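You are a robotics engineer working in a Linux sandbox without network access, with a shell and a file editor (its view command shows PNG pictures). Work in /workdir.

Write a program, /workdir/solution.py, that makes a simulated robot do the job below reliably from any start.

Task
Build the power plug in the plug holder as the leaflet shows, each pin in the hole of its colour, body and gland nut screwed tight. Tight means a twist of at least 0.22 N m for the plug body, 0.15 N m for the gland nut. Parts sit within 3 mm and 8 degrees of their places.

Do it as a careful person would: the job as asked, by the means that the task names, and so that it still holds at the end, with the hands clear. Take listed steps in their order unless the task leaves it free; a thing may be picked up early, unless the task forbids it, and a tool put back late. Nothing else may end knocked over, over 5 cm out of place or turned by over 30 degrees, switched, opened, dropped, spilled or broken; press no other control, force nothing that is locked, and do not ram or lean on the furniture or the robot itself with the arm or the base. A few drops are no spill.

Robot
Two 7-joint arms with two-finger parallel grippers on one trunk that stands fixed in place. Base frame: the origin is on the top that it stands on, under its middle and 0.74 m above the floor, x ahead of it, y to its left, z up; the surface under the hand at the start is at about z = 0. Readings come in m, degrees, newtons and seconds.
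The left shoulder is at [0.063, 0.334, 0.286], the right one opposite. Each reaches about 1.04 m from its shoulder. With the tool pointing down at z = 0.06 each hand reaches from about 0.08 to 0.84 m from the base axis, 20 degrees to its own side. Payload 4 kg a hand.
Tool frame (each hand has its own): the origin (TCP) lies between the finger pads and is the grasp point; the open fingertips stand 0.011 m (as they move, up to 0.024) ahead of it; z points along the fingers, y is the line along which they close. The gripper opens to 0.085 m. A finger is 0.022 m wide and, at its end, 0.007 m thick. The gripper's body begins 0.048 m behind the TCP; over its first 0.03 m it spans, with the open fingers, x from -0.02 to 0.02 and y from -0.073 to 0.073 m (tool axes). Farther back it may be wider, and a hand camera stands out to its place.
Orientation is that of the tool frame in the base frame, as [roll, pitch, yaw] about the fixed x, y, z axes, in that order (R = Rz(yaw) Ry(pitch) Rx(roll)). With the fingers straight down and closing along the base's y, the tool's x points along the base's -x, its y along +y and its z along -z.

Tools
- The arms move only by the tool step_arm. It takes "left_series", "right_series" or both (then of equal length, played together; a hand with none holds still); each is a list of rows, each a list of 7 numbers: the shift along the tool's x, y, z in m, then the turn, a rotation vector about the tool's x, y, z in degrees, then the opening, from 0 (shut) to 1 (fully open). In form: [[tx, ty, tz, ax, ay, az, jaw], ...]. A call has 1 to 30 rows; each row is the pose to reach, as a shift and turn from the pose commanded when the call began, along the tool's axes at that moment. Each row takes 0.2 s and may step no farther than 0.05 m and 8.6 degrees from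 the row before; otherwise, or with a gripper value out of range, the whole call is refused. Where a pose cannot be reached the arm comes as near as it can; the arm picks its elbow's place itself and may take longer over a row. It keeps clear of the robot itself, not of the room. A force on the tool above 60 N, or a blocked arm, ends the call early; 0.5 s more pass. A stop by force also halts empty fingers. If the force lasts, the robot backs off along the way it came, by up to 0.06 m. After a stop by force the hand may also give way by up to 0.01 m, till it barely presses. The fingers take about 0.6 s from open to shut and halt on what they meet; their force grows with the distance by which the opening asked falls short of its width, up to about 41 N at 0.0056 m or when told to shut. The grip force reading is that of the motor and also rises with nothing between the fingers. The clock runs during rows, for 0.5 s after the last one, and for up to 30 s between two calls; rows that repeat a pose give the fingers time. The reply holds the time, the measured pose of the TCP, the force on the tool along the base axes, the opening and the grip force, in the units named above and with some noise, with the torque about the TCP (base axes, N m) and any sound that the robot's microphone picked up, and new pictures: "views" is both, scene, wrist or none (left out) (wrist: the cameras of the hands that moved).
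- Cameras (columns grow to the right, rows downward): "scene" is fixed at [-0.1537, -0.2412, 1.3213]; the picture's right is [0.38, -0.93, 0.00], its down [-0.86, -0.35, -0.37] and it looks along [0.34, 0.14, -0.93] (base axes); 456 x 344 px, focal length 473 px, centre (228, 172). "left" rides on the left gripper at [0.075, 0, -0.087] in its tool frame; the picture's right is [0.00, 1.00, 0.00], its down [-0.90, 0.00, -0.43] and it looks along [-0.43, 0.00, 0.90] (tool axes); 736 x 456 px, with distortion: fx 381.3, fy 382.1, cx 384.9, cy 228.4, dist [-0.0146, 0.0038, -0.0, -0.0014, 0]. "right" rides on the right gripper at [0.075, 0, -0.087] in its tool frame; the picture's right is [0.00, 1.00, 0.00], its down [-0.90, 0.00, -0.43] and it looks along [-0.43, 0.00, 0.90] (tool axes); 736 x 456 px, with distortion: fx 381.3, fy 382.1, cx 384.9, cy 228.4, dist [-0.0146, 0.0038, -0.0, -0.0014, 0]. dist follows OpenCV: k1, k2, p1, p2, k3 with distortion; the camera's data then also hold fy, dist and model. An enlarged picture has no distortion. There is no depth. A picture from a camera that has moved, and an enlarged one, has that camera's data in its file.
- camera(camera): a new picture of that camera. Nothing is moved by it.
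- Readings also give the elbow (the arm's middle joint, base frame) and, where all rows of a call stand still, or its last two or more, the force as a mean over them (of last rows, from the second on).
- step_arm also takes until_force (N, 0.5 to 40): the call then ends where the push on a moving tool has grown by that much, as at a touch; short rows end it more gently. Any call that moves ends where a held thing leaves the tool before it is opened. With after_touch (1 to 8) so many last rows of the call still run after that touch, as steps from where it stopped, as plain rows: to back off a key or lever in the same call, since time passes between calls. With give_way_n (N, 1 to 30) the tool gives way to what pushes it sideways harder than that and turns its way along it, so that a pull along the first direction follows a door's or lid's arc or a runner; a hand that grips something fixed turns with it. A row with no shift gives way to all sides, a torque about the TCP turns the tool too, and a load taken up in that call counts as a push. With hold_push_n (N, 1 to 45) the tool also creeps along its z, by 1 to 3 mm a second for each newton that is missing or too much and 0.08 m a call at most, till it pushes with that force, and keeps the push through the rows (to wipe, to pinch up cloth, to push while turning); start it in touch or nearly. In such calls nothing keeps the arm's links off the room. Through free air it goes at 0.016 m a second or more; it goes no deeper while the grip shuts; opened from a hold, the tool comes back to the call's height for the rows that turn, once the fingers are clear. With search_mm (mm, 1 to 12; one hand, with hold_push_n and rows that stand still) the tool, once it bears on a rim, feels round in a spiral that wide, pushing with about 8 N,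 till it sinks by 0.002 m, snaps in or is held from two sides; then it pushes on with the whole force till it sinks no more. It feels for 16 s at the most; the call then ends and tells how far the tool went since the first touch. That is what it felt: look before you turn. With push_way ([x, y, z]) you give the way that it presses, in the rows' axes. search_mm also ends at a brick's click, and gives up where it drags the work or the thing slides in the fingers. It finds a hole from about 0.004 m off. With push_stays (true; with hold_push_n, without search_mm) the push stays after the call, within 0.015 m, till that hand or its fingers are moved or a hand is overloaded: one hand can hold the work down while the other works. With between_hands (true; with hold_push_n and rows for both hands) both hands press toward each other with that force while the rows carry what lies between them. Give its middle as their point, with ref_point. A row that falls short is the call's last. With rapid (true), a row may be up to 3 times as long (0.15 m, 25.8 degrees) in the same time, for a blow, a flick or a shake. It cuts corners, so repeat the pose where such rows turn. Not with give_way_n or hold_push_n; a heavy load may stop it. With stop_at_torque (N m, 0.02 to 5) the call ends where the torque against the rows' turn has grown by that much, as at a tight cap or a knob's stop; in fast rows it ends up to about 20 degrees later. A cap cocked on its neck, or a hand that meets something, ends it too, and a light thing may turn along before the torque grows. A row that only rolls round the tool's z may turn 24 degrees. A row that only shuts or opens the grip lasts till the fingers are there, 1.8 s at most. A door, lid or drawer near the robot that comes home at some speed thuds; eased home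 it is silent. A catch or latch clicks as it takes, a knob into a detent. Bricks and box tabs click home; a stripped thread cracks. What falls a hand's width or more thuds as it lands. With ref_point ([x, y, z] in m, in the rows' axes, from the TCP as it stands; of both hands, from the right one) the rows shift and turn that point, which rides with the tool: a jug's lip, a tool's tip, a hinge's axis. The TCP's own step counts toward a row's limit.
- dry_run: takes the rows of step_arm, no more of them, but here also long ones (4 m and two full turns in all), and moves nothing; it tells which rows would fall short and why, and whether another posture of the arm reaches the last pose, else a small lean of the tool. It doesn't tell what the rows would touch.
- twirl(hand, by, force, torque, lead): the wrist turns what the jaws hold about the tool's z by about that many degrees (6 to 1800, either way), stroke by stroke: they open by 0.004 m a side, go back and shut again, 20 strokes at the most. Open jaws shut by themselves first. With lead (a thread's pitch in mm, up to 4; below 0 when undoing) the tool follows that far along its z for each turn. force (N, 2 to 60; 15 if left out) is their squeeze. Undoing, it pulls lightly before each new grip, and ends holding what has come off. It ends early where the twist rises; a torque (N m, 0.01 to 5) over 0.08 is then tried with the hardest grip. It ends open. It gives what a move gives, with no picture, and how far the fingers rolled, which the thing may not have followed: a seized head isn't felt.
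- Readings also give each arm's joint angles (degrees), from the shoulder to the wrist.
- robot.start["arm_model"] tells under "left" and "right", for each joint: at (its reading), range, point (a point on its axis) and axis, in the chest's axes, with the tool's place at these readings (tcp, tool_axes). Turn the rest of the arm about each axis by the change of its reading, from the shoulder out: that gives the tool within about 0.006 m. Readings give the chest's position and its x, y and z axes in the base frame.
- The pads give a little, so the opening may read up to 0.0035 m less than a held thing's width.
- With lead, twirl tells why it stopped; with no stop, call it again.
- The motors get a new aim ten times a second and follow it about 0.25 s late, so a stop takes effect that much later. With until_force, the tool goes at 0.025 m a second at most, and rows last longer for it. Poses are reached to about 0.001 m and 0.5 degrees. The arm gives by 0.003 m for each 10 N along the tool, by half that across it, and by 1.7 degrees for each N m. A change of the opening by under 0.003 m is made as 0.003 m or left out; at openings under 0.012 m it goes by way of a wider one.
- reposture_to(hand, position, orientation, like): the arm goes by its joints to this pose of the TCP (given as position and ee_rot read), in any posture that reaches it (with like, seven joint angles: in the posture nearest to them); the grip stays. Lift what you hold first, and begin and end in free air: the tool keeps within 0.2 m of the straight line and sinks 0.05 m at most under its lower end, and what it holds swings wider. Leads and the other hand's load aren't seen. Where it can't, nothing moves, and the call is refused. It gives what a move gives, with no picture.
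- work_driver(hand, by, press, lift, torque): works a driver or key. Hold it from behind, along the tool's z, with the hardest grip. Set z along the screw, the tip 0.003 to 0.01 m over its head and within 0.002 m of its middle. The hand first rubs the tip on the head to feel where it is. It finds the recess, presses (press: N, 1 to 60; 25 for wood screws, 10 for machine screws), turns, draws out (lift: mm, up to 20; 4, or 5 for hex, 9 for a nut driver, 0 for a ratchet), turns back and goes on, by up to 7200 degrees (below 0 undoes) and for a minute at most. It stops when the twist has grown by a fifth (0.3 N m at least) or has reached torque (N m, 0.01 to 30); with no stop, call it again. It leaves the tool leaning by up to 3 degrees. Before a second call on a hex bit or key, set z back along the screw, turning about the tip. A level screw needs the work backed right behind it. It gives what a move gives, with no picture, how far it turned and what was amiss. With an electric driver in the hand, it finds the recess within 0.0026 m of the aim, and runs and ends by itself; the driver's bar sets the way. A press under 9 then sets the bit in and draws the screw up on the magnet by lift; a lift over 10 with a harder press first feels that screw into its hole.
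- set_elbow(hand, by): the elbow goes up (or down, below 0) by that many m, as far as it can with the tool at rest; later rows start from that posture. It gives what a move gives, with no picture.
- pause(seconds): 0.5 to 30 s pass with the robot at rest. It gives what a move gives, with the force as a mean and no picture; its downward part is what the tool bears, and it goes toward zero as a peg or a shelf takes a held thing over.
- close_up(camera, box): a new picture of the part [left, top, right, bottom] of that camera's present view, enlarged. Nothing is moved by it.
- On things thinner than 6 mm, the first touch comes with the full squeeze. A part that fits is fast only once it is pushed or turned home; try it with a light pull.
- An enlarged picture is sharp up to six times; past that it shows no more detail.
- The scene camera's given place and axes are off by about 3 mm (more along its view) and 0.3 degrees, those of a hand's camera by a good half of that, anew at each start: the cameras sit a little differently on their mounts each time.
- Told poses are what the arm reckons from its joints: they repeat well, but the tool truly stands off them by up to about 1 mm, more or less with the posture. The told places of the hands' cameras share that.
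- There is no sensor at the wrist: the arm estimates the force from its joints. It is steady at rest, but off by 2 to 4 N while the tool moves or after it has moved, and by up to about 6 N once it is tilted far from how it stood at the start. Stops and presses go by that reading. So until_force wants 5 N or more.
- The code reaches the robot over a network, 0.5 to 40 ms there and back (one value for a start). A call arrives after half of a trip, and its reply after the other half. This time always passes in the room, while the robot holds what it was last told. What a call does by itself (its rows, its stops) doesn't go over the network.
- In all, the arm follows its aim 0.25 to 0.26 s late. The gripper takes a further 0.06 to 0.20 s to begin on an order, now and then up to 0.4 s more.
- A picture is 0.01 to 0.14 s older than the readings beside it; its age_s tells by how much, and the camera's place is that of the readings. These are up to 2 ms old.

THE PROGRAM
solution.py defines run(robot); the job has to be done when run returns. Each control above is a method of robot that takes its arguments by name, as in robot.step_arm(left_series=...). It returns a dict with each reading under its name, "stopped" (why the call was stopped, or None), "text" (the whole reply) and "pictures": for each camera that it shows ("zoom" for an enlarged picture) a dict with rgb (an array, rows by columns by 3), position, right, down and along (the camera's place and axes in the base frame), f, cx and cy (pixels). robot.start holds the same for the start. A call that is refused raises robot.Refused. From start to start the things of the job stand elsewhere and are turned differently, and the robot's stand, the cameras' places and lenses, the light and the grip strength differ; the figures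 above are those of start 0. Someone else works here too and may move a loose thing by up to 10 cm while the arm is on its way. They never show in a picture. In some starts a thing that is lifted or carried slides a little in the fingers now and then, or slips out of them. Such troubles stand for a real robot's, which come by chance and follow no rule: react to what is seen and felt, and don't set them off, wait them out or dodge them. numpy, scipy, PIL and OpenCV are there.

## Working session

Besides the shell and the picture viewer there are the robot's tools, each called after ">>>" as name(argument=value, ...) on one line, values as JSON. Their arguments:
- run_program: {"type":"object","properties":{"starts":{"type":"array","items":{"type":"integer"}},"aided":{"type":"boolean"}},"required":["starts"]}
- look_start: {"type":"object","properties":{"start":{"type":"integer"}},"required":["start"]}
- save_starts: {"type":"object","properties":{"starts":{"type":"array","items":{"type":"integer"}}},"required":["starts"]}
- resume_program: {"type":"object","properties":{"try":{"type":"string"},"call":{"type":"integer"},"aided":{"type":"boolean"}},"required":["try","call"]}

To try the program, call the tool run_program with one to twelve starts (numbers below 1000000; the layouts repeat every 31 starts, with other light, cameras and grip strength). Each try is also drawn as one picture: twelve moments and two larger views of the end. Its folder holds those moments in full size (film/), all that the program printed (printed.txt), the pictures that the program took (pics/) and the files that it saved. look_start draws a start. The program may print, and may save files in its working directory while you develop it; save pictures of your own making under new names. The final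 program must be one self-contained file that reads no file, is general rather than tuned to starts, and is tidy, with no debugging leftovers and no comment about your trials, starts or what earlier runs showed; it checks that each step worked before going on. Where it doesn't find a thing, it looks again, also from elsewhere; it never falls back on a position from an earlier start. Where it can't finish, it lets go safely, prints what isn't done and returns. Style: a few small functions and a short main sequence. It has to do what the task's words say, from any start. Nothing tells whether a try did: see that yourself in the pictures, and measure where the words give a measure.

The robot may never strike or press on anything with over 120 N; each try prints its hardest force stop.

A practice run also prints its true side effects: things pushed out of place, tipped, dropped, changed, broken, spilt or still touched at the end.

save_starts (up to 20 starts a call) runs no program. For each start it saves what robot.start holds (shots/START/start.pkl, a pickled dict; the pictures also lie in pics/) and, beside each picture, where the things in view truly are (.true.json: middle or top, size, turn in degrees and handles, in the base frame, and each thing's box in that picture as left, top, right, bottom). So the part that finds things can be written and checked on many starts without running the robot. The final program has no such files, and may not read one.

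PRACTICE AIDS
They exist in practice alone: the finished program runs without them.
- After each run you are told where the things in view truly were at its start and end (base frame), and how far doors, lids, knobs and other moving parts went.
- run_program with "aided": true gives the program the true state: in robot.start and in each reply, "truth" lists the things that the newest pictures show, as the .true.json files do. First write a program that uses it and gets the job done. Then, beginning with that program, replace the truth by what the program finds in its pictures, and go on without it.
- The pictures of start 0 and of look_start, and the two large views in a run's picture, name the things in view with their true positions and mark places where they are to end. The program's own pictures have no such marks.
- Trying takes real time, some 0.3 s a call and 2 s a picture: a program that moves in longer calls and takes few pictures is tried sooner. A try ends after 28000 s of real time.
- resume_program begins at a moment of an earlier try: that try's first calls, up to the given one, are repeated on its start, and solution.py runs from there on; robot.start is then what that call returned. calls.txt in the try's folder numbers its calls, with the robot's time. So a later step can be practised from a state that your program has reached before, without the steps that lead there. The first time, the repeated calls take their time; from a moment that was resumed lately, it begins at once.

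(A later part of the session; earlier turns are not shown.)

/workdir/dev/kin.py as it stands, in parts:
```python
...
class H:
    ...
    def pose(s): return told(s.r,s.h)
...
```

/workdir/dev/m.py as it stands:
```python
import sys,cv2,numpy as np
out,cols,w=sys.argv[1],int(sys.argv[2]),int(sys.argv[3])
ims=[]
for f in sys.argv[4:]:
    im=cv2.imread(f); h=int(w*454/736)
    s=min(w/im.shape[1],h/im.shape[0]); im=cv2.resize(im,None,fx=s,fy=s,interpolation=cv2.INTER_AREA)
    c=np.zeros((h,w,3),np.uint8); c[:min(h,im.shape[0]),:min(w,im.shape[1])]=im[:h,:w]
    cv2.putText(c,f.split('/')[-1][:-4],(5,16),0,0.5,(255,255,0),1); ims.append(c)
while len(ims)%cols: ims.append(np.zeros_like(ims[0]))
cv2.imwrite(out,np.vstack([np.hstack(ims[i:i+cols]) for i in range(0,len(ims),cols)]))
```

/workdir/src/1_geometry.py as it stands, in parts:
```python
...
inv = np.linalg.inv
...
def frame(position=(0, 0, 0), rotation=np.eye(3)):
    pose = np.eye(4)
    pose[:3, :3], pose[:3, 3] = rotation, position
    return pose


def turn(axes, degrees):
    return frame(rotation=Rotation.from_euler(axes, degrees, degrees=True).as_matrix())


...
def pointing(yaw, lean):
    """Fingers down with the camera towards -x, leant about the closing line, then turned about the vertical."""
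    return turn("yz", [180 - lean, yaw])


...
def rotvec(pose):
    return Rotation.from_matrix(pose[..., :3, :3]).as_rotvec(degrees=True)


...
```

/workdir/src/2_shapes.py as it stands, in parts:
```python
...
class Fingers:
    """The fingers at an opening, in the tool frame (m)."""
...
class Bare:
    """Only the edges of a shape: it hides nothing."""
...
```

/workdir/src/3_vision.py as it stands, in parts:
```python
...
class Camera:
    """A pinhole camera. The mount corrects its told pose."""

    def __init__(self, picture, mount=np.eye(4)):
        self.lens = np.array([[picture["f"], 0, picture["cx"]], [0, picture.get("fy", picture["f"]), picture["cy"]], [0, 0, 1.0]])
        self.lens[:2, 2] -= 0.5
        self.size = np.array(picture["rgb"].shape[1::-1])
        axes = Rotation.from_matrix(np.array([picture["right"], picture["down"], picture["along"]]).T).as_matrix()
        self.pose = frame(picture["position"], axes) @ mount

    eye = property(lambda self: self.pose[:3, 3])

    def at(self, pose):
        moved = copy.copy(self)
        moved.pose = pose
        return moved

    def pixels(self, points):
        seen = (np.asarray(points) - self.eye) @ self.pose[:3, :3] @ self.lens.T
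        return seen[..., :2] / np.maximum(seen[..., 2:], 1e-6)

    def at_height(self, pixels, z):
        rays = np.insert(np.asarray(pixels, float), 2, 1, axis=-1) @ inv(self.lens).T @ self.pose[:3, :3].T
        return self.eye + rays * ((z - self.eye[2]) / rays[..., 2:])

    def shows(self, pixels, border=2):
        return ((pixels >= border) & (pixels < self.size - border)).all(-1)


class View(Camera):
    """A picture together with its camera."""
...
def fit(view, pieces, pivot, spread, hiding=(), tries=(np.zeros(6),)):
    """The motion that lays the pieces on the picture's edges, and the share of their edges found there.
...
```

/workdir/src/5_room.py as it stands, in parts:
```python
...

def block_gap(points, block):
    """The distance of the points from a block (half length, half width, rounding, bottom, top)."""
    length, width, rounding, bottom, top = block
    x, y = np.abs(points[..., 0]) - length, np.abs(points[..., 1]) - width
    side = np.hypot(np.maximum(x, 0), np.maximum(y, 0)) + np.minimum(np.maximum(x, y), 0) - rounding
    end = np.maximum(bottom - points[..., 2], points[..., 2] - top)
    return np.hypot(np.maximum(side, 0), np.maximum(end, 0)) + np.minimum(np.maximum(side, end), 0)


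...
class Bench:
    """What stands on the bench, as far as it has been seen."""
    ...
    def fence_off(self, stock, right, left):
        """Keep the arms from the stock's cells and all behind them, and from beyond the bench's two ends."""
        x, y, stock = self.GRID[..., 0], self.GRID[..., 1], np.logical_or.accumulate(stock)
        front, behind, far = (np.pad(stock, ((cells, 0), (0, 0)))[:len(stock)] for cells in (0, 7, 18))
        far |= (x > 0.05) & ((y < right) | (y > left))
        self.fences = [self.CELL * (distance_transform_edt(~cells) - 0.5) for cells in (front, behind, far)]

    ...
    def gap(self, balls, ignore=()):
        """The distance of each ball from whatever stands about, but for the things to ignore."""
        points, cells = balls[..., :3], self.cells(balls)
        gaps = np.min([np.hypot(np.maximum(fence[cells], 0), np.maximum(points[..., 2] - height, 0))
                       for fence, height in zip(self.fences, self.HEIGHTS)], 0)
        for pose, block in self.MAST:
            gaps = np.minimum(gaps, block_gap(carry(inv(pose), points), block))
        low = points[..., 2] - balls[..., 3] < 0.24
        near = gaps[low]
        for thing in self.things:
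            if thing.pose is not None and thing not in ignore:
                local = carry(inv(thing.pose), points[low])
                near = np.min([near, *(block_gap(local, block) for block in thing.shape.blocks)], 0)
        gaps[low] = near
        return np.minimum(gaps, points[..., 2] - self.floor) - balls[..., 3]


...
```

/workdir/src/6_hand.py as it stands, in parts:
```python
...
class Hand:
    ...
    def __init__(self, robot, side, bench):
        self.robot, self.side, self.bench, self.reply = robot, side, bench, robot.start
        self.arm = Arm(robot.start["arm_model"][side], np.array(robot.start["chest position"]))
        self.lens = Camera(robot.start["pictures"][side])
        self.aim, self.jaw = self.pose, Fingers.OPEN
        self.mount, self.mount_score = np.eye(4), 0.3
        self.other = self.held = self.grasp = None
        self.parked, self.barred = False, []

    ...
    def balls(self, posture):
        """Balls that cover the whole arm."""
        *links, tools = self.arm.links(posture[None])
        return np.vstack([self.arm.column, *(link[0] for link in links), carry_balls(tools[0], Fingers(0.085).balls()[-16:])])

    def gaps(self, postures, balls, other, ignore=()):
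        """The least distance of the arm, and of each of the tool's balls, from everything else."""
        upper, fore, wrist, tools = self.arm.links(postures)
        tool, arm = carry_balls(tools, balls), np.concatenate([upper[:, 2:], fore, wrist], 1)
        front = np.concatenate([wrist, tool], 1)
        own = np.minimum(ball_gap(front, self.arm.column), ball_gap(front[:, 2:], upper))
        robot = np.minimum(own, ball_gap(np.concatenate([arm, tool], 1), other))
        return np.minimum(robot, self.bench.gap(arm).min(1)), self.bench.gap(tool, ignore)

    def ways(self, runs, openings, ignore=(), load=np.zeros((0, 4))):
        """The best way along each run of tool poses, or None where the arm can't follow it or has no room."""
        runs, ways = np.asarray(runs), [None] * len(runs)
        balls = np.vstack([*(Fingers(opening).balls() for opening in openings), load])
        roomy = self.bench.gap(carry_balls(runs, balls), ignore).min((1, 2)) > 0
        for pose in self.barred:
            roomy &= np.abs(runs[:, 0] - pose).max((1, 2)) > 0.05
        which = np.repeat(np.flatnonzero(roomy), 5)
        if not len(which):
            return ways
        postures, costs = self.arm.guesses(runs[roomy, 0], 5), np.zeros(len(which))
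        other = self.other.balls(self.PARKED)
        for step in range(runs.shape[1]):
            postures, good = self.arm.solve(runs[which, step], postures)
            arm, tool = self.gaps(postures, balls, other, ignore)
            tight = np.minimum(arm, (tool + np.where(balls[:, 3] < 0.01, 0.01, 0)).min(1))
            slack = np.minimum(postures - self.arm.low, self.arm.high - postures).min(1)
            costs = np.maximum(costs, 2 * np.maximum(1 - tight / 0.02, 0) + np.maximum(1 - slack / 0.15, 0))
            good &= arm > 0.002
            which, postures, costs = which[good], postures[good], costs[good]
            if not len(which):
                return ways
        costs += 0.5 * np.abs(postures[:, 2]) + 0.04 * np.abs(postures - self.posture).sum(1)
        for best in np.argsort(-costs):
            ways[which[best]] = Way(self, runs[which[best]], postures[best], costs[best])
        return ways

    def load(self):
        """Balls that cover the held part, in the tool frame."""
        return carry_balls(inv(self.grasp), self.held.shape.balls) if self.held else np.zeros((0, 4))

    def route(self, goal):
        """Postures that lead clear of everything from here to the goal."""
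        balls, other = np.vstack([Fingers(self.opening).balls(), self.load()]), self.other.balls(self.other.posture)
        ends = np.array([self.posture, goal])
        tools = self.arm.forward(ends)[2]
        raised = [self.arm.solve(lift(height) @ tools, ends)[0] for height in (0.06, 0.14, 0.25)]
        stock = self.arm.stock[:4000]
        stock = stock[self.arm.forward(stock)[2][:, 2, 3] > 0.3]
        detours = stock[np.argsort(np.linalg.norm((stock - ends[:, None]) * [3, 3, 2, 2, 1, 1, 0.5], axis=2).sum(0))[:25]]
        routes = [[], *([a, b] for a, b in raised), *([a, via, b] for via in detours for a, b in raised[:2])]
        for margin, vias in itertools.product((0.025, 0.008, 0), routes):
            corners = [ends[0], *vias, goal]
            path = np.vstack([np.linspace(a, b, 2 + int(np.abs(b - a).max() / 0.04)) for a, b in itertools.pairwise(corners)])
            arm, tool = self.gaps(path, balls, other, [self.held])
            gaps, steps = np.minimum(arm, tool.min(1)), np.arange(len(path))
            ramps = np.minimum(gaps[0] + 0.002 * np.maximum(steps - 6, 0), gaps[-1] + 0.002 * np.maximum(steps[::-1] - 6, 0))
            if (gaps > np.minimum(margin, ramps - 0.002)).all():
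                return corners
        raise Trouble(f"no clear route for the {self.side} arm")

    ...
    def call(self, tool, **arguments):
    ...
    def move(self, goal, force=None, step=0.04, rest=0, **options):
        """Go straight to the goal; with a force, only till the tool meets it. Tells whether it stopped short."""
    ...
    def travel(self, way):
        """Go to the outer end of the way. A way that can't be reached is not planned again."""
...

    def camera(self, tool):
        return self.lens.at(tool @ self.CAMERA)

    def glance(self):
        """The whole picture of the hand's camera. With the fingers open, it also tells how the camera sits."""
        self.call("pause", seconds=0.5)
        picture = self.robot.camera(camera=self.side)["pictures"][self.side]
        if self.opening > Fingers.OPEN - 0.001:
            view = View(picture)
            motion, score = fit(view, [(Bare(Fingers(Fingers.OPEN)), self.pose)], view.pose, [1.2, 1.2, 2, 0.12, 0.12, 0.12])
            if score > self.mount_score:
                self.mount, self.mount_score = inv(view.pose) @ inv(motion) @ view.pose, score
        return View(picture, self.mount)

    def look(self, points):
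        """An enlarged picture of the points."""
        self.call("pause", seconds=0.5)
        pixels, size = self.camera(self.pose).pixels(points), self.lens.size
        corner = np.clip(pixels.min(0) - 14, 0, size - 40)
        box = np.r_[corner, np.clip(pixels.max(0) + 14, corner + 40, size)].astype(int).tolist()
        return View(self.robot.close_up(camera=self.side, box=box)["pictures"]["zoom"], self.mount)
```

View /workdir/dev/a.png

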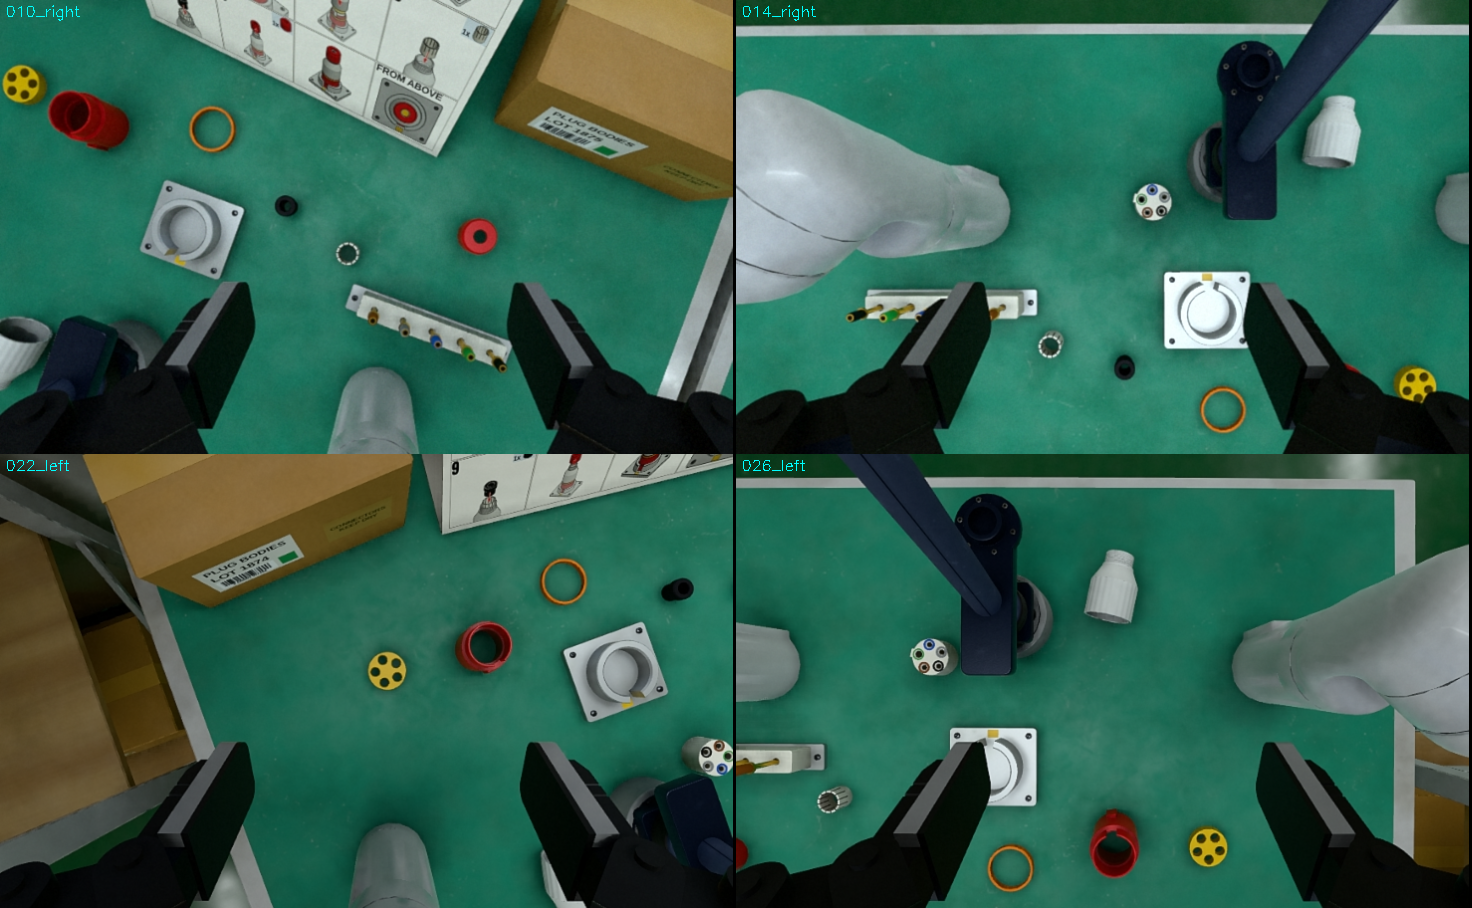

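```bash
cd /workdir; cat src/1_geometry.py src/2_shapes.py src/3_vision.py src/5_room.py src/6_hand.py > dev/core.py; cat > dev/t1.py <<'E'
import sys; sys.path.insert(0,'dev')
from core import *
import pickle,glob,json
np.set_printoptions(suppress=True, linewidth=200, precision=2)
for s in range(0,31,4):
    st=pickle.load(open(f'shots/{s}/start.pkl','rb'))
    o=[]
    for h in ('left','right'):
        tool=frame(st[h+'_position'])@turn('xyz',st[h+'_ee_rot']); c=Camera(st['pictures'][h]); d=inv(Hand.CAMERA)@inv(tool)@c.pose
        o+=[*(d[:3,3]*1000),*rotvec(d),c.lens[0,0],c.lens[0,2],c.lens[1,2]]
    print(s,np.array(o))
print(st.keys())
E
python3 dev/t1.py; ls runs/031_start0/pics | tail -5; f=$(ls runs/030_start0/pics/*zoom*.json | head -1); cat $f; echo; cat runs/033_start28/pics/014_right.json; echo; cat runs/033_start28/printed.txt; sed -n 1,14p runs/033_start28/calls.txt | cut -c1-260
```

```text
0 [  0.52  -0.3    0.04  -0.     0.01  -0.04 381.3  384.4  227.9    0.22  -0.9   -0.43   0.04  -0.04  -0.03 381.3  384.4  227.9 ]
4 [ -0.6   -0.45   0.01   0.     0.06  -0.06 381.3  384.4  227.9   -0.8    0.54   0.26   0.01   0.05  -0.03 381.3  384.4  227.9 ]
8 [  0.2   -0.52   0.05  -0.11   0.06   0.15 381.3  384.4  227.9   -0.93  -0.36  -0.17  -0.12   0.03   0.12 381.3  384.4  227.9 ]
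12 [  0.3    0.49   0.12   0.    -0.08   0.11 381.3  384.4  227.9    0.9    0.46   0.44   0.03  -0.07   0.08 381.3  384.4  227.9 ]
16 [  0.5    0.18  -0.14  -0.06  -0.03   0.02 381.3  384.4  227.9    0.67  -0.5   -0.13  -0.11   0.01   0.09 381.3  384.4  227.9 ]
20 [  0.1   -0.27   0.09  -0.16   0.01   0.01 381.3  384.4  227.9    0.5   -0.72  -0.12  -0.13   0.     0.01 381.3  384.4  227.9 ]
24 [  0.13  -0.32  -0.26  -0.02  -0.03   0.02 381.3  384.4  227.9   -0.28  -0.58  -0.17   0.03  -0.05   0.   381.3  384.4  227.9 ]
28 [  0.57  -0.36   0.05  -0.07   0.06  -0.04 381.3  384.4  227.9    0.3   -1.22  -0.47  -0.11   0.05   0.03 381.3  384.4  227.9 ]
dict_keys(['stopped', 'text', 'time', 'left_position', 'left_ee_rot', 'left_ft_force', 'left_torque', 'left_opening', 'left_finger_force', 'left_joint angles', 'left_elbow', 'right_position', 'right_ee_rot', 'right_ft_force', 'right_torque', 'right_opening', 'right_finger_force', 'right_joint angles', 'right_elbow', 'chest position', 'chest axes', 'pictures', 'arm_model'])
419_left.png
421_left.json
421_left.png
424_left.json
424_left.png
{"position": [0.3706, -0.3424, 0.1649], "right": [-0.003, 1.0, -0.0018], "down": [0.9026, 0.0035, 0.4305], "along": [0.4306, -0.0003, -0.9026], "f": 1668.2, "cx": 363.1, "cy": 202.7, "age_s": 0.097}
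{"position": [0.079, -0.1398, 0.4999], "right": [0.0047, 1.0, 0.0034], "down": [1.0, -0.0047, 0.0028], "along": [0.0028, 0.0034, -1.0], "f": 381.3, "cx": 384.9, "cy": 228.4, "fy": 382.1, "dist": [-0.0146, 0.0038, -0.0, -0.0014, 0], "model": "radial", "age_s": 0.04}
right 20 0.4 [ 13. -36.   1. 118.  -3.  72.   8.] 23.5 7.9 [ 1.28 -0.48 -4.1 ] 0.88
right 0 0.22 [ 41.  -7.  -4. 103. -19. 101. 134.] 31.6 3.5 [ 1.28 -0.48 -4.1 ] 0.88
left -20 0.43 [ 12. -35.   0. 118.  -4.  72.   8.] 45.9 5.8 [-0.71 -0.68  2.4 ] 0.81
left 0 0.22 [ 42.  -6.  -3. 103. -18. 102. 134.] 54.0 3.8 [-1.82 -0.42  2.43] 0.91
1 1.5 s step_arm
2 3.6 s step_arm
3 7.3 s reposture_to
4 12.6 s reposture_to
5 22.5 s reposture_to
6 23.5 s pause
7 23.5 s camera
8 30.6 s reposture_to
9 31.6 s pause
10 31.6 s camera
11 35.9 s reposture_to
12 39.4 s reposture_to
13 42.2 s reposture_to
14 44.9 s reposture_to
```

```bash
cd /workdir; python3 - <<'E'
import re
p='src/3_vision.py'; s=open(p).read()
s=s.replace('''    """A pinhole camera. The mount corrects its told pose."""

    def __init__(self, picture, mount=np.eye(4)):''','''    """A pinhole camera with the lens of the picture."""

    def __init__(self, picture, pose):''')
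s=s.replace('''        self.size = np.array(picture["rgb"].shape[1::-1])
        axes = Rotation.from_matrix(np.array([picture["right"], picture["down"], picture["along"]]).T).as_matrix()
        self.pose = frame(picture["position"], axes) @ mount
''','''        self.size, self.pose = np.array(picture["rgb"].shape[1::-1]), pose
''')
s=s.replace('''    def __init__(self, picture, mount=np.eye(4)):
        super().__init__(picture, mount)''','''    def __init__(self, picture, pose):
        super().__init__(picture, pose)''')
s=s.rstrip()+'\n'
open(p,'w').write(s)

p='src/5_room.py'; s=open(p).read()
s=s.replace('''def block_gap(points, block):
    """The distance of the points from a block (half length, half width, rounding, bottom, top)."""
    length, width, rounding, bottom, top = block
    x, y = np.abs(points[..., 0]) - length, np.abs(points[..., 1]) - width
    side = np.hypot(np.maximum(x, 0), np.maximum(y, 0)) + np.minimum(np.maximum(x, y), 0) - rounding
    end = np.maximum(bottom - points[..., 2], points[..., 2] - top)
    return np.hypot(np.maximum(side, 0), np.maximum(end, 0)) + np.minimum(np.maximum(side, end), 0)
''','''def corner_gap(a, b):
    """The distance from a corner, given those from its two sides; below zero inside."""
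    return np.hypot(np.maximum(a, 0), np.maximum(b, 0)) + np.minimum(np.maximum(a, b), 0)


def block_gap(points, block):
    """The distance of the points from a block (half length, half width, rounding, bottom, top)."""
    length, width, rounding, bottom, top = block
    side = corner_gap(np.abs(points[..., 0]) - length, np.abs(points[..., 1]) - width) - rounding
    return corner_gap(side, np.maximum(bottom - points[..., 2], points[..., 2] - top))
''')
s=s.replace('''[self.CELL * (distance_transform_edt(~cells) - 0.5) for cells in (front, behind, far)]''','''[self.CELL * (distance_transform_edt(~cells) - distance_transform_edt(cells)) for cells in (front, behind, far)]''')
s=s.replace('''        gaps = np.min([np.hypot(np.maximum(fence[cells], 0), np.maximum(points[..., 2] - height, 0))
                       for fence, height in zip(self.fences, self.HEIGHTS)], 0)''','''        gaps = np.min([corner_gap(fence[cells], points[..., 2] - top) for fence, top in zip(self.fences, self.HEIGHTS)], 0)''')
open(p,'w').write(s)

p='src/6_hand.py'; s=open(p).read()
s=s.replace('''        self.lens = Camera(robot.start["pictures"][side])
''','''        self.lens = Camera(robot.start["pictures"][side], np.eye(4))
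''')
s=s.replace("self.mount, self.mount_score = np.eye(4), 0.3","self.mount, self.mount_score = self.CAMERA, 0.3")
s=s.replace('''        """The least distance of the arm, and of each of the tool's balls, from everything else."""''','''        """The distances of the arm's balls, and of the tool's, from everything else."""''')
s=s.replace('''        return np.minimum(robot, self.bench.gap(arm).min(1)), self.bench.gap(tool, ignore)''','''        return np.c_[robot, self.bench.gap(arm)], self.bench.gap(tool, ignore)''')
s=s.replace('''            tight = np.minimum(arm, (tool + np.where(balls[:, 3] < 0.01, 0.01, 0)).min(1))''','''            tight = np.c_[arm, tool + np.where(balls[:, 3] < 0.01, 0.01, 0)].min(1)''')
s=s.replace("good &= arm > 0.002","good &= arm.min(1) > 0.002")
s=s.replace('''        routes = [[], *([a, b] for a, b in raised), *([a, via, b] for via in detours for a, b in raised[:2])]
''','''        upright = ends * [1, 0, 1, 1, 1, 1, 1]
        routes = [[], *raised, upright[:1], upright, *([a, via, b] for via in detours for a, b in raised[:2])]
''')
s=s.replace('''            arm, tool = self.gaps(path, balls, other, [self.held])
            gaps, steps = np.minimum(arm, tool.min(1)), np.arange(len(path))
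            ramps = np.minimum(gaps[0] + 0.002 * np.maximum(steps - 6, 0), gaps[-1] + 0.002 * np.maximum(steps[::-1] - 6, 0))
            if (gaps > np.minimum(margin, ramps - 0.002)).all():
''','''            gaps = np.hstack(self.gaps(path, balls, other, [self.held]))
            leaving, arriving = np.maximum.accumulate(gaps), np.maximum.accumulate(gaps[::-1])[::-1]
            if (gaps > np.minimum(margin, np.minimum(leaving, arriving) - 0.003)).all():
''')
s=s[:s.index('    def camera(self, tool):')]+'''    def camera(self, tool):
        return self.lens.at(tool @ self.mount)

    def glance(self):
        """The whole picture of the hand's camera. With the fingers open, it also tells how the camera sits."""
        self.call("pause", seconds=0.5)
        view = View(self.robot.camera(camera=self.side)["pictures"][self.side], self.CAMERA)
        if self.opening > Fingers.OPEN - 0.001:
            motion, score = fit(view, [(Bare(Fingers(Fingers.OPEN)), np.eye(4))], view.pose, [1.5, 1.5, 2, 0.12, 0.12, 0.12])
            if score > self.mount_score:
                self.mount, self.mount_score = inv(motion) @ self.CAMERA, score
        return view.at(self.pose @ self.mount)

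    def look(self, points):
        """An enlarged picture of the points."""
        self.call("pause", seconds=0.5)
        camera = self.camera(self.pose)
        pixels = camera.pixels(points)
        corner = np.clip(pixels.min(0) - 14, 0, camera.size - 40)
        box = np.r_[corner, np.clip(pixels.max(0) + 14, corner + 40, camera.size)].astype(int).tolist()
        return View(self.robot.close_up(camera=self.side, box=box)["pictures"]["zoom"], camera.pose)
'''
open(p,'w').write(s)
E
cat > dev/s_main.py <<'E'

import pickle,time
np.set_printoptions(suppress=True, linewidth=200, precision=2)
def run(robot):
    bench=Bench(); hands=[Hand(robot,s,bench) for s in ('left','right')]
    hands[0].other,hands[1].other=hands[1],hands[0]
    for h in hands:
        p=h.aim.copy(); p[:3,3]+=[-0.1,0,0.1]; p[1,3]=np.clip(p[1,3],-0.36,0.36); h.move(p)
    out=[]; log=[]
    for h in hands[::-1]:
        s=np.sign(h.arm.base[1])
        for x,y,yaw in ((0.28,0.26,180),(0.08,0.14,0),(0.06,0.52,90*s)):
            turns=np.arange(-180,180,20)
            runs=[[frame((x,s*y,0.5))@pointing(yaw+a,-25.47)@frame(-h.CAMERA[:3,3])] for a in turns]
            ways=h.ways(runs,[0.085]); c=[w.cost+0.01*abs(a) if w else 99 for w,a in zip(ways,turns)]; w=ways[int(np.argmin(c))]
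            if w is None: log.append('none'); continue
            try: h.travel(w)
            except Trouble as e: print(e); continue
            v=h.glance(); log.append((int(turns[np.argmin(c)]),round(h.reply['time'])))
            out.append(dict(rgb=v.rgb,lens=v.lens,pose=v.pose,tool=h.pose,side=h.side,balls=np.vstack([h.balls(h.posture),h.other.balls(h.other.posture)])))
        log.append((h.mount[:3,3]*1000-[75,0,-87.3]).round(1).tolist())
    print(log)
    pickle.dump(out,open('views.pkl','wb'))
E
cat src/1_geometry.py src/2_shapes.py src/3_vision.py src/5_room.py src/6_hand.py dev/s_main.py > solution.py; python3 -c "import solution"
```

```text
(no output)
```

>>> run_program(starts=[6,7,11,13,18,27,29,30], aided=true)

```text
start 6: the program ran to its end; ended at 80 s after 38 calls; force stops 0; side effects: none; picture: runs/034_start6/film.png
truly, at the start (base frame, m): plug shell middle [0.295, 0.23, 0.032], turned -79.0 degrees; contact carrier middle [0.013, 0.179, 0.015], turned -38.0 degrees; pin retainer middle [0.309, 0.335, 0.006], turned 76.0 degrees; sealing ring middle [0.026, 0.422, 0.004], turned 175.0 degrees; clamping cage middle [0.154, 0.102, 0.012], turned 144.0 degrees; cable grommet middle [-0.007, -0.104, 0.013], turned 51.0 degrees; plug body middle [0.279, 0.493, 0.03], turned -133.0 degrees; gland nut middle [0.191, -0.013, 0.017], turned -152.0 degrees; leaflet middle [0.507, 0.154, 0.133], turned -86.0 degrees; parts carton middle [0.505, -0.24, 0.075], turned -92.0 degrees; parts carton middle [0.505, 0.56, 0.075], turned -87.0 degrees
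truly, at the end (base frame, m): plug shell middle [0.295, 0.23, 0.032], turned -79.0 degrees; contact carrier middle [0.013, 0.179, 0.015], turned -38.0 degrees; green contact pin middle [0.13, -0.148, 0.049], turned -90.0 degrees; brown contact pin middle [0.13, -0.034, 0.048], turned -90.0 degrees; black contact pin middle [0.13, -0.186, 0.048], turned -90.0 degrees; grey contact pin middle [0.13, -0.072, 0.048], turned -90.0 degrees; blue contact pin middle [0.13, -0.11, 0.048], turned -90.0 degrees; pin retainer middle [0.309, 0.335, 0.006], turned 76.0 degrees; sealing ring middle [0.026, 0.422, 0.004], turned 175.0 degrees; clamping cage middle [0.154, 0.102, 0.012], turned 144.0 degrees; cable grommet middle [-0.007, -0.104, 0.013], turned 51.0 degrees; plug body middle [0.279, 0.493, 0.03], turned -133.0 degrees; gland nut middle [0.191, -0.013, 0.017], turned -152.0 degrees
[(0, 29), (0, 42), (-60, 57), [-0.5, 0.9, 0.6], (-20, 72), (0, 80), 'none', [0.3, 2.3, -1.3]]

start 7: the program ran to its end; ended at 75 s after 34 calls; force stops 0; side effects: none; picture: runs/034_start7/film.png
truly, at the start (base frame, m): plug shell middle [0.411, 0.252, 0.032], turned 55.0 degrees; contact carrier middle [0.146, 0.183, 0.015], turned -16.0 degrees; pin retainer middle [0.251, 0.447, 0.006], turned -20.0 degrees; sealing ring middle [0.172, 0.079, 0.004], turned 157.0 degrees; clamping cage middle [0.346, 0.108, 0.012], turned -167.0 degrees; cable grommet middle [0.335, -0.244, 0.013], turned -21.0 degrees; plug body middle [0.06, 0.504, 0.03], turned -76.0 degrees; gland nut middle [0.414, 0.01, 0.017], turned 118.0 degrees; leaflet middle [0.6, 0.169, 0.133], turned -92.0 degrees; parts carton middle [0.605, -0.24, 0.075], turned -92.0 degrees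; parts carton middle [0.605, 0.56, 0.075], turned -87.0 degrees
truly, at the end (base frame, m): plug shell middle [0.411, 0.252, 0.032], turned 55.0 degrees; contact carrier middle [0.146, 0.183, 0.015], turned -16.0 degrees; green contact pin middle [0.23, -0.148, 0.049], turned -90.0 degrees; black contact pin middle [0.23, -0.186, 0.048], turned -90.0 degrees; blue contact pin middle [0.23, -0.11, 0.048], turned -90.0 degrees; pin retainer middle [0.251, 0.447, 0.006], turned -20.0 degrees; sealing ring middle [0.172, 0.079, 0.004], turned 157.0 degrees; clamping cage middle [0.346, 0.108, 0.012], turned -167.0 degrees; cable grommet middle [0.335, -0.244, 0.013], turned -21.0 degrees; gland nut middle [0.414, 0.01, 0.017], turned 118.0 degrees
[(0, 26), (0, 39), (-40, 53), [-1.0, -1.8, 2.1], (-20, 67), (0, 75), 'none', [2.4, -0.7, -0.7]]

start 11: the program ran to its end; ended at 79 s after 34 calls; force stops 0; side effects: none; picture: runs/034_start11/film.png
truly, at the start (base frame, m): plug shell middle [0.318, 0.188, 0.032], turned 169.0 degrees; contact carrier middle [0.148, 0.269, 0.015], turned -93.0 degrees; green contact pin middle [0.18, -0.198, 0.049], turned -90.0 degrees; brown contact pin middle [0.18, -0.084, 0.048], turned -90.0 degrees; black contact pin middle [0.18, -0.236, 0.048], turned -90.0 degrees; grey contact pin middle [0.18, -0.122, 0.048], turned -90.0 degrees; blue contact pin middle [0.18, -0.16, 0.048], turned -90.0 degrees; pin retainer middle [0.063, 0.437, 0.006], turned -82.0 degrees; sealing ring middle [0.279, 0.07, 0.004], turned -124.0 degrees; clamping cage middle [0.072, -0.048, 0.012], turned -136.0 degrees; cable grommet middle [0.183, 0.078, 0.013], turned 34.0 degrees; plug body middle [0.265, 0.479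, 0.03], turned 24.0 degrees; gland nut middle [0.053, 0.12, 0.017], turned -89.0 degrees; leaflet middle [0.555, 0.132, 0.133], turned -92.0 degrees; parts carton middle [0.555, -0.29, 0.075], turned -92.0 degrees; parts carton middle [0.555, 0.51, 0.075], turned -87.0 degrees
truly, at the end (base frame, m): plug shell middle [0.318, 0.188, 0.032], turned 169.0 degrees; contact carrier middle [0.148, 0.269, 0.015], turned -93.0 degrees; green contact pin middle [0.18, -0.198, 0.049], turned -90.0 degrees; brown contact pin middle [0.18, -0.084, 0.048], turned -90.0 degrees; black contact pin middle [0.18, -0.236, 0.048], turned -90.0 degrees; grey contact pin middle [0.18, -0.122, 0.048], turned -90.0 degrees; blue contact pin middle [0.18, -0.16, 0.048], turned -90.0 degrees; pin retainer middle [0.063, 0.437, 0.006], turned -82.0 degrees; sealing ring middle [0.279, 0.07, 0.004], turned -124.0 degrees; clamping cage middle [0.072, -0.048, 0.012], turned -136.0 degrees; cable grommet middle [0.183, 0.078, 0.013], turned 34.0 degrees; plug body middle [0.265, 0.479, 0.03], turned 24.0 degrees; gland nut middle [0.053, 0.12, 0.017], turned -89.0 degrees
[(0, 26), (0, 40), (-60, 54), [2.7, -1.7, -4.3], (-20, 70), (0, 78), 'none', [0.8, 0.8, 3.4]]

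start 13: the program ran to its end; ended at 69 s after 29 calls; force stops 0; side effects: none; picture: runs/034_start13/film.png
truly, at the start (base frame, m): plug shell middle [0.102, 0.031, 0.032], turned -87.0 degrees; green contact pin middle [0.23, -0.298, 0.049], turned -90.0 degrees; brown contact pin middle [0.23, -0.184, 0.048], turned -90.0 degrees; grey contact pin middle [0.23, -0.222, 0.048], turned -90.0 degrees; blue contact pin middle [0.23, -0.26, 0.048], turned -90.0 degrees; pin retainer middle [0.207, 0.489, 0.006], turned -82.0 degrees; sealing ring middle [0.266, 0.369, 0.004], turned -82.0 degrees; clamping cage middle [0.123, -0.09, 0.012], turned -75.0 degrees; cable grommet middle [0.387, 0.049, 0.013], turned -137.0 degrees; plug body middle [0.365, 0.256, 0.03], turned 179.0 degrees; gland nut middle [0.33, -0.298, 0.017], turned -107.0 degrees; leaflet middle [0.598, 0.02, 0.133], turned -84.0 degrees; parts carton middle [0.605, -0.39, 0.075], turned -92.0 degrees
truly, at the end (base frame, m): plug shell middle [0.102, 0.031, 0.032], turned -87.0 degrees; contact carrier middle [0.133, 0.212, 0.015], turned 92.0 degrees; green contact pin middle [0.23, -0.298, 0.049], turned -90.0 degrees; brown contact pin middle [0.23, -0.184, 0.048], turned -90.0 degrees; grey contact pin middle [0.23, -0.222, 0.048], turned -90.0 degrees; blue contact pin middle [0.23, -0.26, 0.048], turned -90.0 degrees; pin retainer middle [0.207, 0.489, 0.006], turned -82.0 degrees; sealing ring middle [0.266, 0.369, 0.004], turned -82.0 degrees; clamping cage middle [0.123, -0.09, 0.012], turned -75.0 degrees; cable grommet middle [0.387, 0.049, 0.013], turned -137.0 degrees; plug body middle [0.365, 0.256, 0.03], turned 179.0 degrees; gland nut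 middle [0.33, -0.298, 0.017], turned -107.0 degrees
[(20, 23), (0, 31), (-60, 46), [-2.4, 0.9, 2.0], (-20, 61), (0, 69), 'none', [1.9, -1.3, -1.3]]

start 18: the program ran to its end; ended at 78 s after 35 calls; force stops 0; side effects: none; picture: runs/034_start18/film.png
truly, at the start (base frame, m): plug shell middle [0.183, 0.32, 0.032], turned -85.0 degrees; contact carrier middle [0.263, 0.017, 0.015], turned -165.0 degrees; pin retainer middle [0.375, 0.321, 0.006], turned 62.0 degrees; sealing ring middle [0.29, 0.524, 0.004], turned -68.0 degrees; cable grommet middle [0.472, 0.091, 0.013], turned 100.0 degrees; plug body middle [0.387, 0.2, 0.03], turned 91.0 degrees; gland nut middle [0.074, 0.08, 0.017], turned -108.0 degrees; parts carton middle [0.605, 0.46, 0.075], turned -87.0 degrees; leaflet middle [0.605, 0.059, 0.133], turned -88.0 degrees; parts carton middle [0.605, -0.34, 0.075], turned -92.0 degrees
truly, at the end (base frame, m): plug shell middle [0.183, 0.32, 0.032], turned -85.0 degrees; contact carrier middle [0.263, 0.017, 0.015], turned -165.0 degrees; green contact pin middle [0.23, -0.248, 0.049], turned -90.0 degrees; brown contact pin middle [0.23, -0.134, 0.048], turned -90.0 degrees; black contact pin middle [0.23, -0.286, 0.048], turned -90.0 degrees; grey contact pin middle [0.23, -0.172, 0.048], turned -90.0 degrees; blue contact pin middle [0.23, -0.21, 0.048], turned -90.0 degrees; pin retainer middle [0.375, 0.321, 0.006], turned 62.0 degrees; sealing ring middle [0.29, 0.524, 0.004], turned -68.0 degrees; clamping cage middle [0.049, -0.142, 0.012], turned 125.0 degrees; cable grommet middle [0.472, 0.091, 0.013], turned 100.0 degrees; plug body middle [0.387, 0.2, 0.03], turned 91.0 degrees; gland nut middle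 [0.074, 0.08, 0.017], turned -108.0 degrees
[(0, 27), (0, 40), (-60, 55), [0.1, 0.8, -0.8], (-20, 70), (0, 78), 'none', [-0.6, -0.9, 1.3]]

start 27: the program ran to its end; ended at 78 s after 33 calls; force stops 0; side effects: none; picture: runs/034_start27/film.png
truly, at the start (base frame, m): plug shell middle [0.063, 0.546, 0.032], turned 140.0 degrees; contact carrier middle [0.33, 0.359, 0.015], turned 103.0 degrees; sealing ring middle [0.165, 0.391, 0.004], turned -55.0 degrees; clamping cage middle [0.375, 0.222, 0.012], turned 108.0 degrees; cable grommet middle [0.302, 0.146, 0.013], turned -77.0 degrees; plug body middle [0.282, 0.26, 0.03], turned 57.0 degrees; gland nut middle [0.23, 0.155, 0.017], turned 104.0 degrees; leaflet middle [0.524, 0.187, 0.133], turned -85.0 degrees; parts carton middle [0.555, 0.61, 0.075], turned -87.0 degrees; parts carton middle [0.555, -0.19, 0.075], turned -92.0 degrees
truly, at the end (base frame, m): contact carrier middle [0.33, 0.359, 0.015], turned 103.0 degrees; green contact pin middle [0.18, -0.098, 0.049], turned -90.0 degrees; brown contact pin middle [0.18, 0.016, 0.048], turned -90.0 degrees; black contact pin middle [0.18, -0.136, 0.048], turned -90.0 degrees; grey contact pin middle [0.18, -0.022, 0.048], turned -90.0 degrees; pin retainer middle [0.043, 0.449, 0.006], turned -110.0 degrees; sealing ring middle [0.165, 0.391, 0.004], turned -55.0 degrees; clamping cage middle [0.375, 0.222, 0.012], turned 108.0 degrees; cable grommet middle [0.302, 0.146, 0.013], turned -77.0 degrees; plug body middle [0.282, 0.26, 0.03], turned 57.0 degrees; gland nut middle [0.23, 0.155, 0.017], turned 104.0 degrees
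[(0, 26), (0, 39), (-40, 53), [-1.7, -0.2, 2.5], (-20, 70), (0, 78), 'none', [-1.9, 1.7, 1.7]]

start 29: the program ran to its end; ended at 75 s after 32 calls; force stops 0; side effects: none; picture: runs/034_start29/film.png
truly, at the start (base frame, m): plug shell middle [0.262, 0.104, 0.032], turned -71.0 degrees; contact carrier middle [0.028, 0.428, 0.015], turned 154.0 degrees; green contact pin middle [0.13, -0.148, 0.049], turned -90.0 degrees; black contact pin middle [0.13, -0.186, 0.048], turned -90.0 degrees; pin retainer middle [0.248, 0.212, 0.006], turned 148.0 degrees; sealing ring middle [0.192, 0.39, 0.004], turned 159.0 degrees; clamping cage middle [0.221, -0.283, 0.012], turned 4.0 degrees; cable grommet middle [0.025, -0.105, 0.013], turned -125.0 degrees; plug body middle [0.238, 0.551, 0.03], turned 169.0 degrees; gland nut middle [0.228, -0.105, 0.017], turned -128.0 degrees; leaflet middle [0.505, 0.153, 0.133], turned -83.0 degrees; parts carton middle [0.505, -0.24, 0.075], turned -92.0 degrees
truly, at the end (base frame, m): plug shell middle [0.262, 0.104, 0.032], turned -71.0 degrees; contact carrier middle [0.028, 0.428, 0.015], turned 154.0 degrees; green contact pin middle [0.13, -0.148, 0.049], turned -90.0 degrees; brown contact pin middle [0.13, -0.034, 0.048], turned -90.0 degrees; black contact pin middle [0.13, -0.186, 0.048], turned -90.0 degrees; grey contact pin middle [0.13, -0.072, 0.048], turned -90.0 degrees; blue contact pin middle [0.13, -0.11, 0.048], turned -90.0 degrees; pin retainer middle [0.248, 0.212, 0.006], turned 148.0 degrees; sealing ring middle [0.192, 0.39, 0.004], turned 159.0 degrees; clamping cage middle [0.221, -0.283, 0.012], turned 4.0 degrees; cable grommet middle [0.025, -0.105, 0.013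], turned -125.0 degrees; plug body middle [0.238, 0.551, 0.03], turned 169.0 degrees; gland nut middle [0.228, -0.105, 0.017], turned -128.0 degrees
[(0, 26), (0, 39), (-40, 52), [1.2, 1.1, 1.7], (-20, 67), (0, 75), 'none', [-1.5, 0.7, 2.6]]

start 30: the program ran to its end; ended at 72 s after 29 calls; force stops 0; side effects: none; picture: runs/034_start30/film.png
truly, at the start (base frame, m): plug shell middle [0.129, 0.222, 0.032], turned 96.0 degrees; contact carrier middle [0.31, 0.247, 0.015], turned 149.0 degrees; pin retainer middle [0.4, 0.256, 0.006], turned 117.0 degrees; sealing ring middle [0.161, 0.101, 0.004], turned 125.0 degrees; clamping cage middle [0.117, -0.214, 0.012], turned -156.0 degrees; cable grommet middle [0.5, -0.319, 0.013], turned 106.0 degrees; plug body middle [0.366, 0.103, 0.03], turned 89.0 degrees; gland nut middle [0.151, -0.289, 0.017], turned -75.0 degrees; leaflet middle [0.521, -0.015, 0.133], turned -90.0 degrees; parts carton middle [0.655, -0.39, 0.075], turned -92.0 degrees; strip guide middle [0.27, -0.885, 0.014], turned -90.0 degrees
truly, at the end (base frame, m): plug shell middle [0.129, 0.222, 0.032], turned 96.0 degrees; contact carrier middle [0.31, 0.247, 0.015], turned 149.0 degrees; green contact pin middle [0.28, -0.298, 0.049], turned -90.0 degrees; brown contact pin middle [0.28, -0.184, 0.048], turned -90.0 degrees; grey contact pin middle [0.28, -0.222, 0.048], turned -90.0 degrees; blue contact pin middle [0.28, -0.26, 0.048], turned -90.0 degrees; pin retainer middle [0.4, 0.256, 0.006], turned 117.0 degrees; sealing ring middle [0.161, 0.101, 0.004], turned 125.0 degrees; clamping cage middle [0.117, -0.214, 0.012], turned -156.0 degrees; cable grommet middle [0.5, -0.319, 0.013],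 turned 106.0 degrees; plug body middle [0.366, 0.103, 0.03], turned 89.0 degrees; gland nut middle [0.151, -0.289, 0.017], turned -75.0 degrees
[(20, 25), (0, 33), (-60, 48), [-0.3, -0.6, -2.0], (-20, 64), (0, 72), 'none', [0.7, -0.8, -2.0]]
```

```bash
cd /workdir; python3 dev/m.py dev/a.png 3 600 $(for s in 27 29 7; do ls runs/034_start$s/pics/*left*.png | grep -v 000_; ls runs/034_start$s/pics/*right*.png | grep -v 000_ | tail -1; done)
```

```text
(no output)
```

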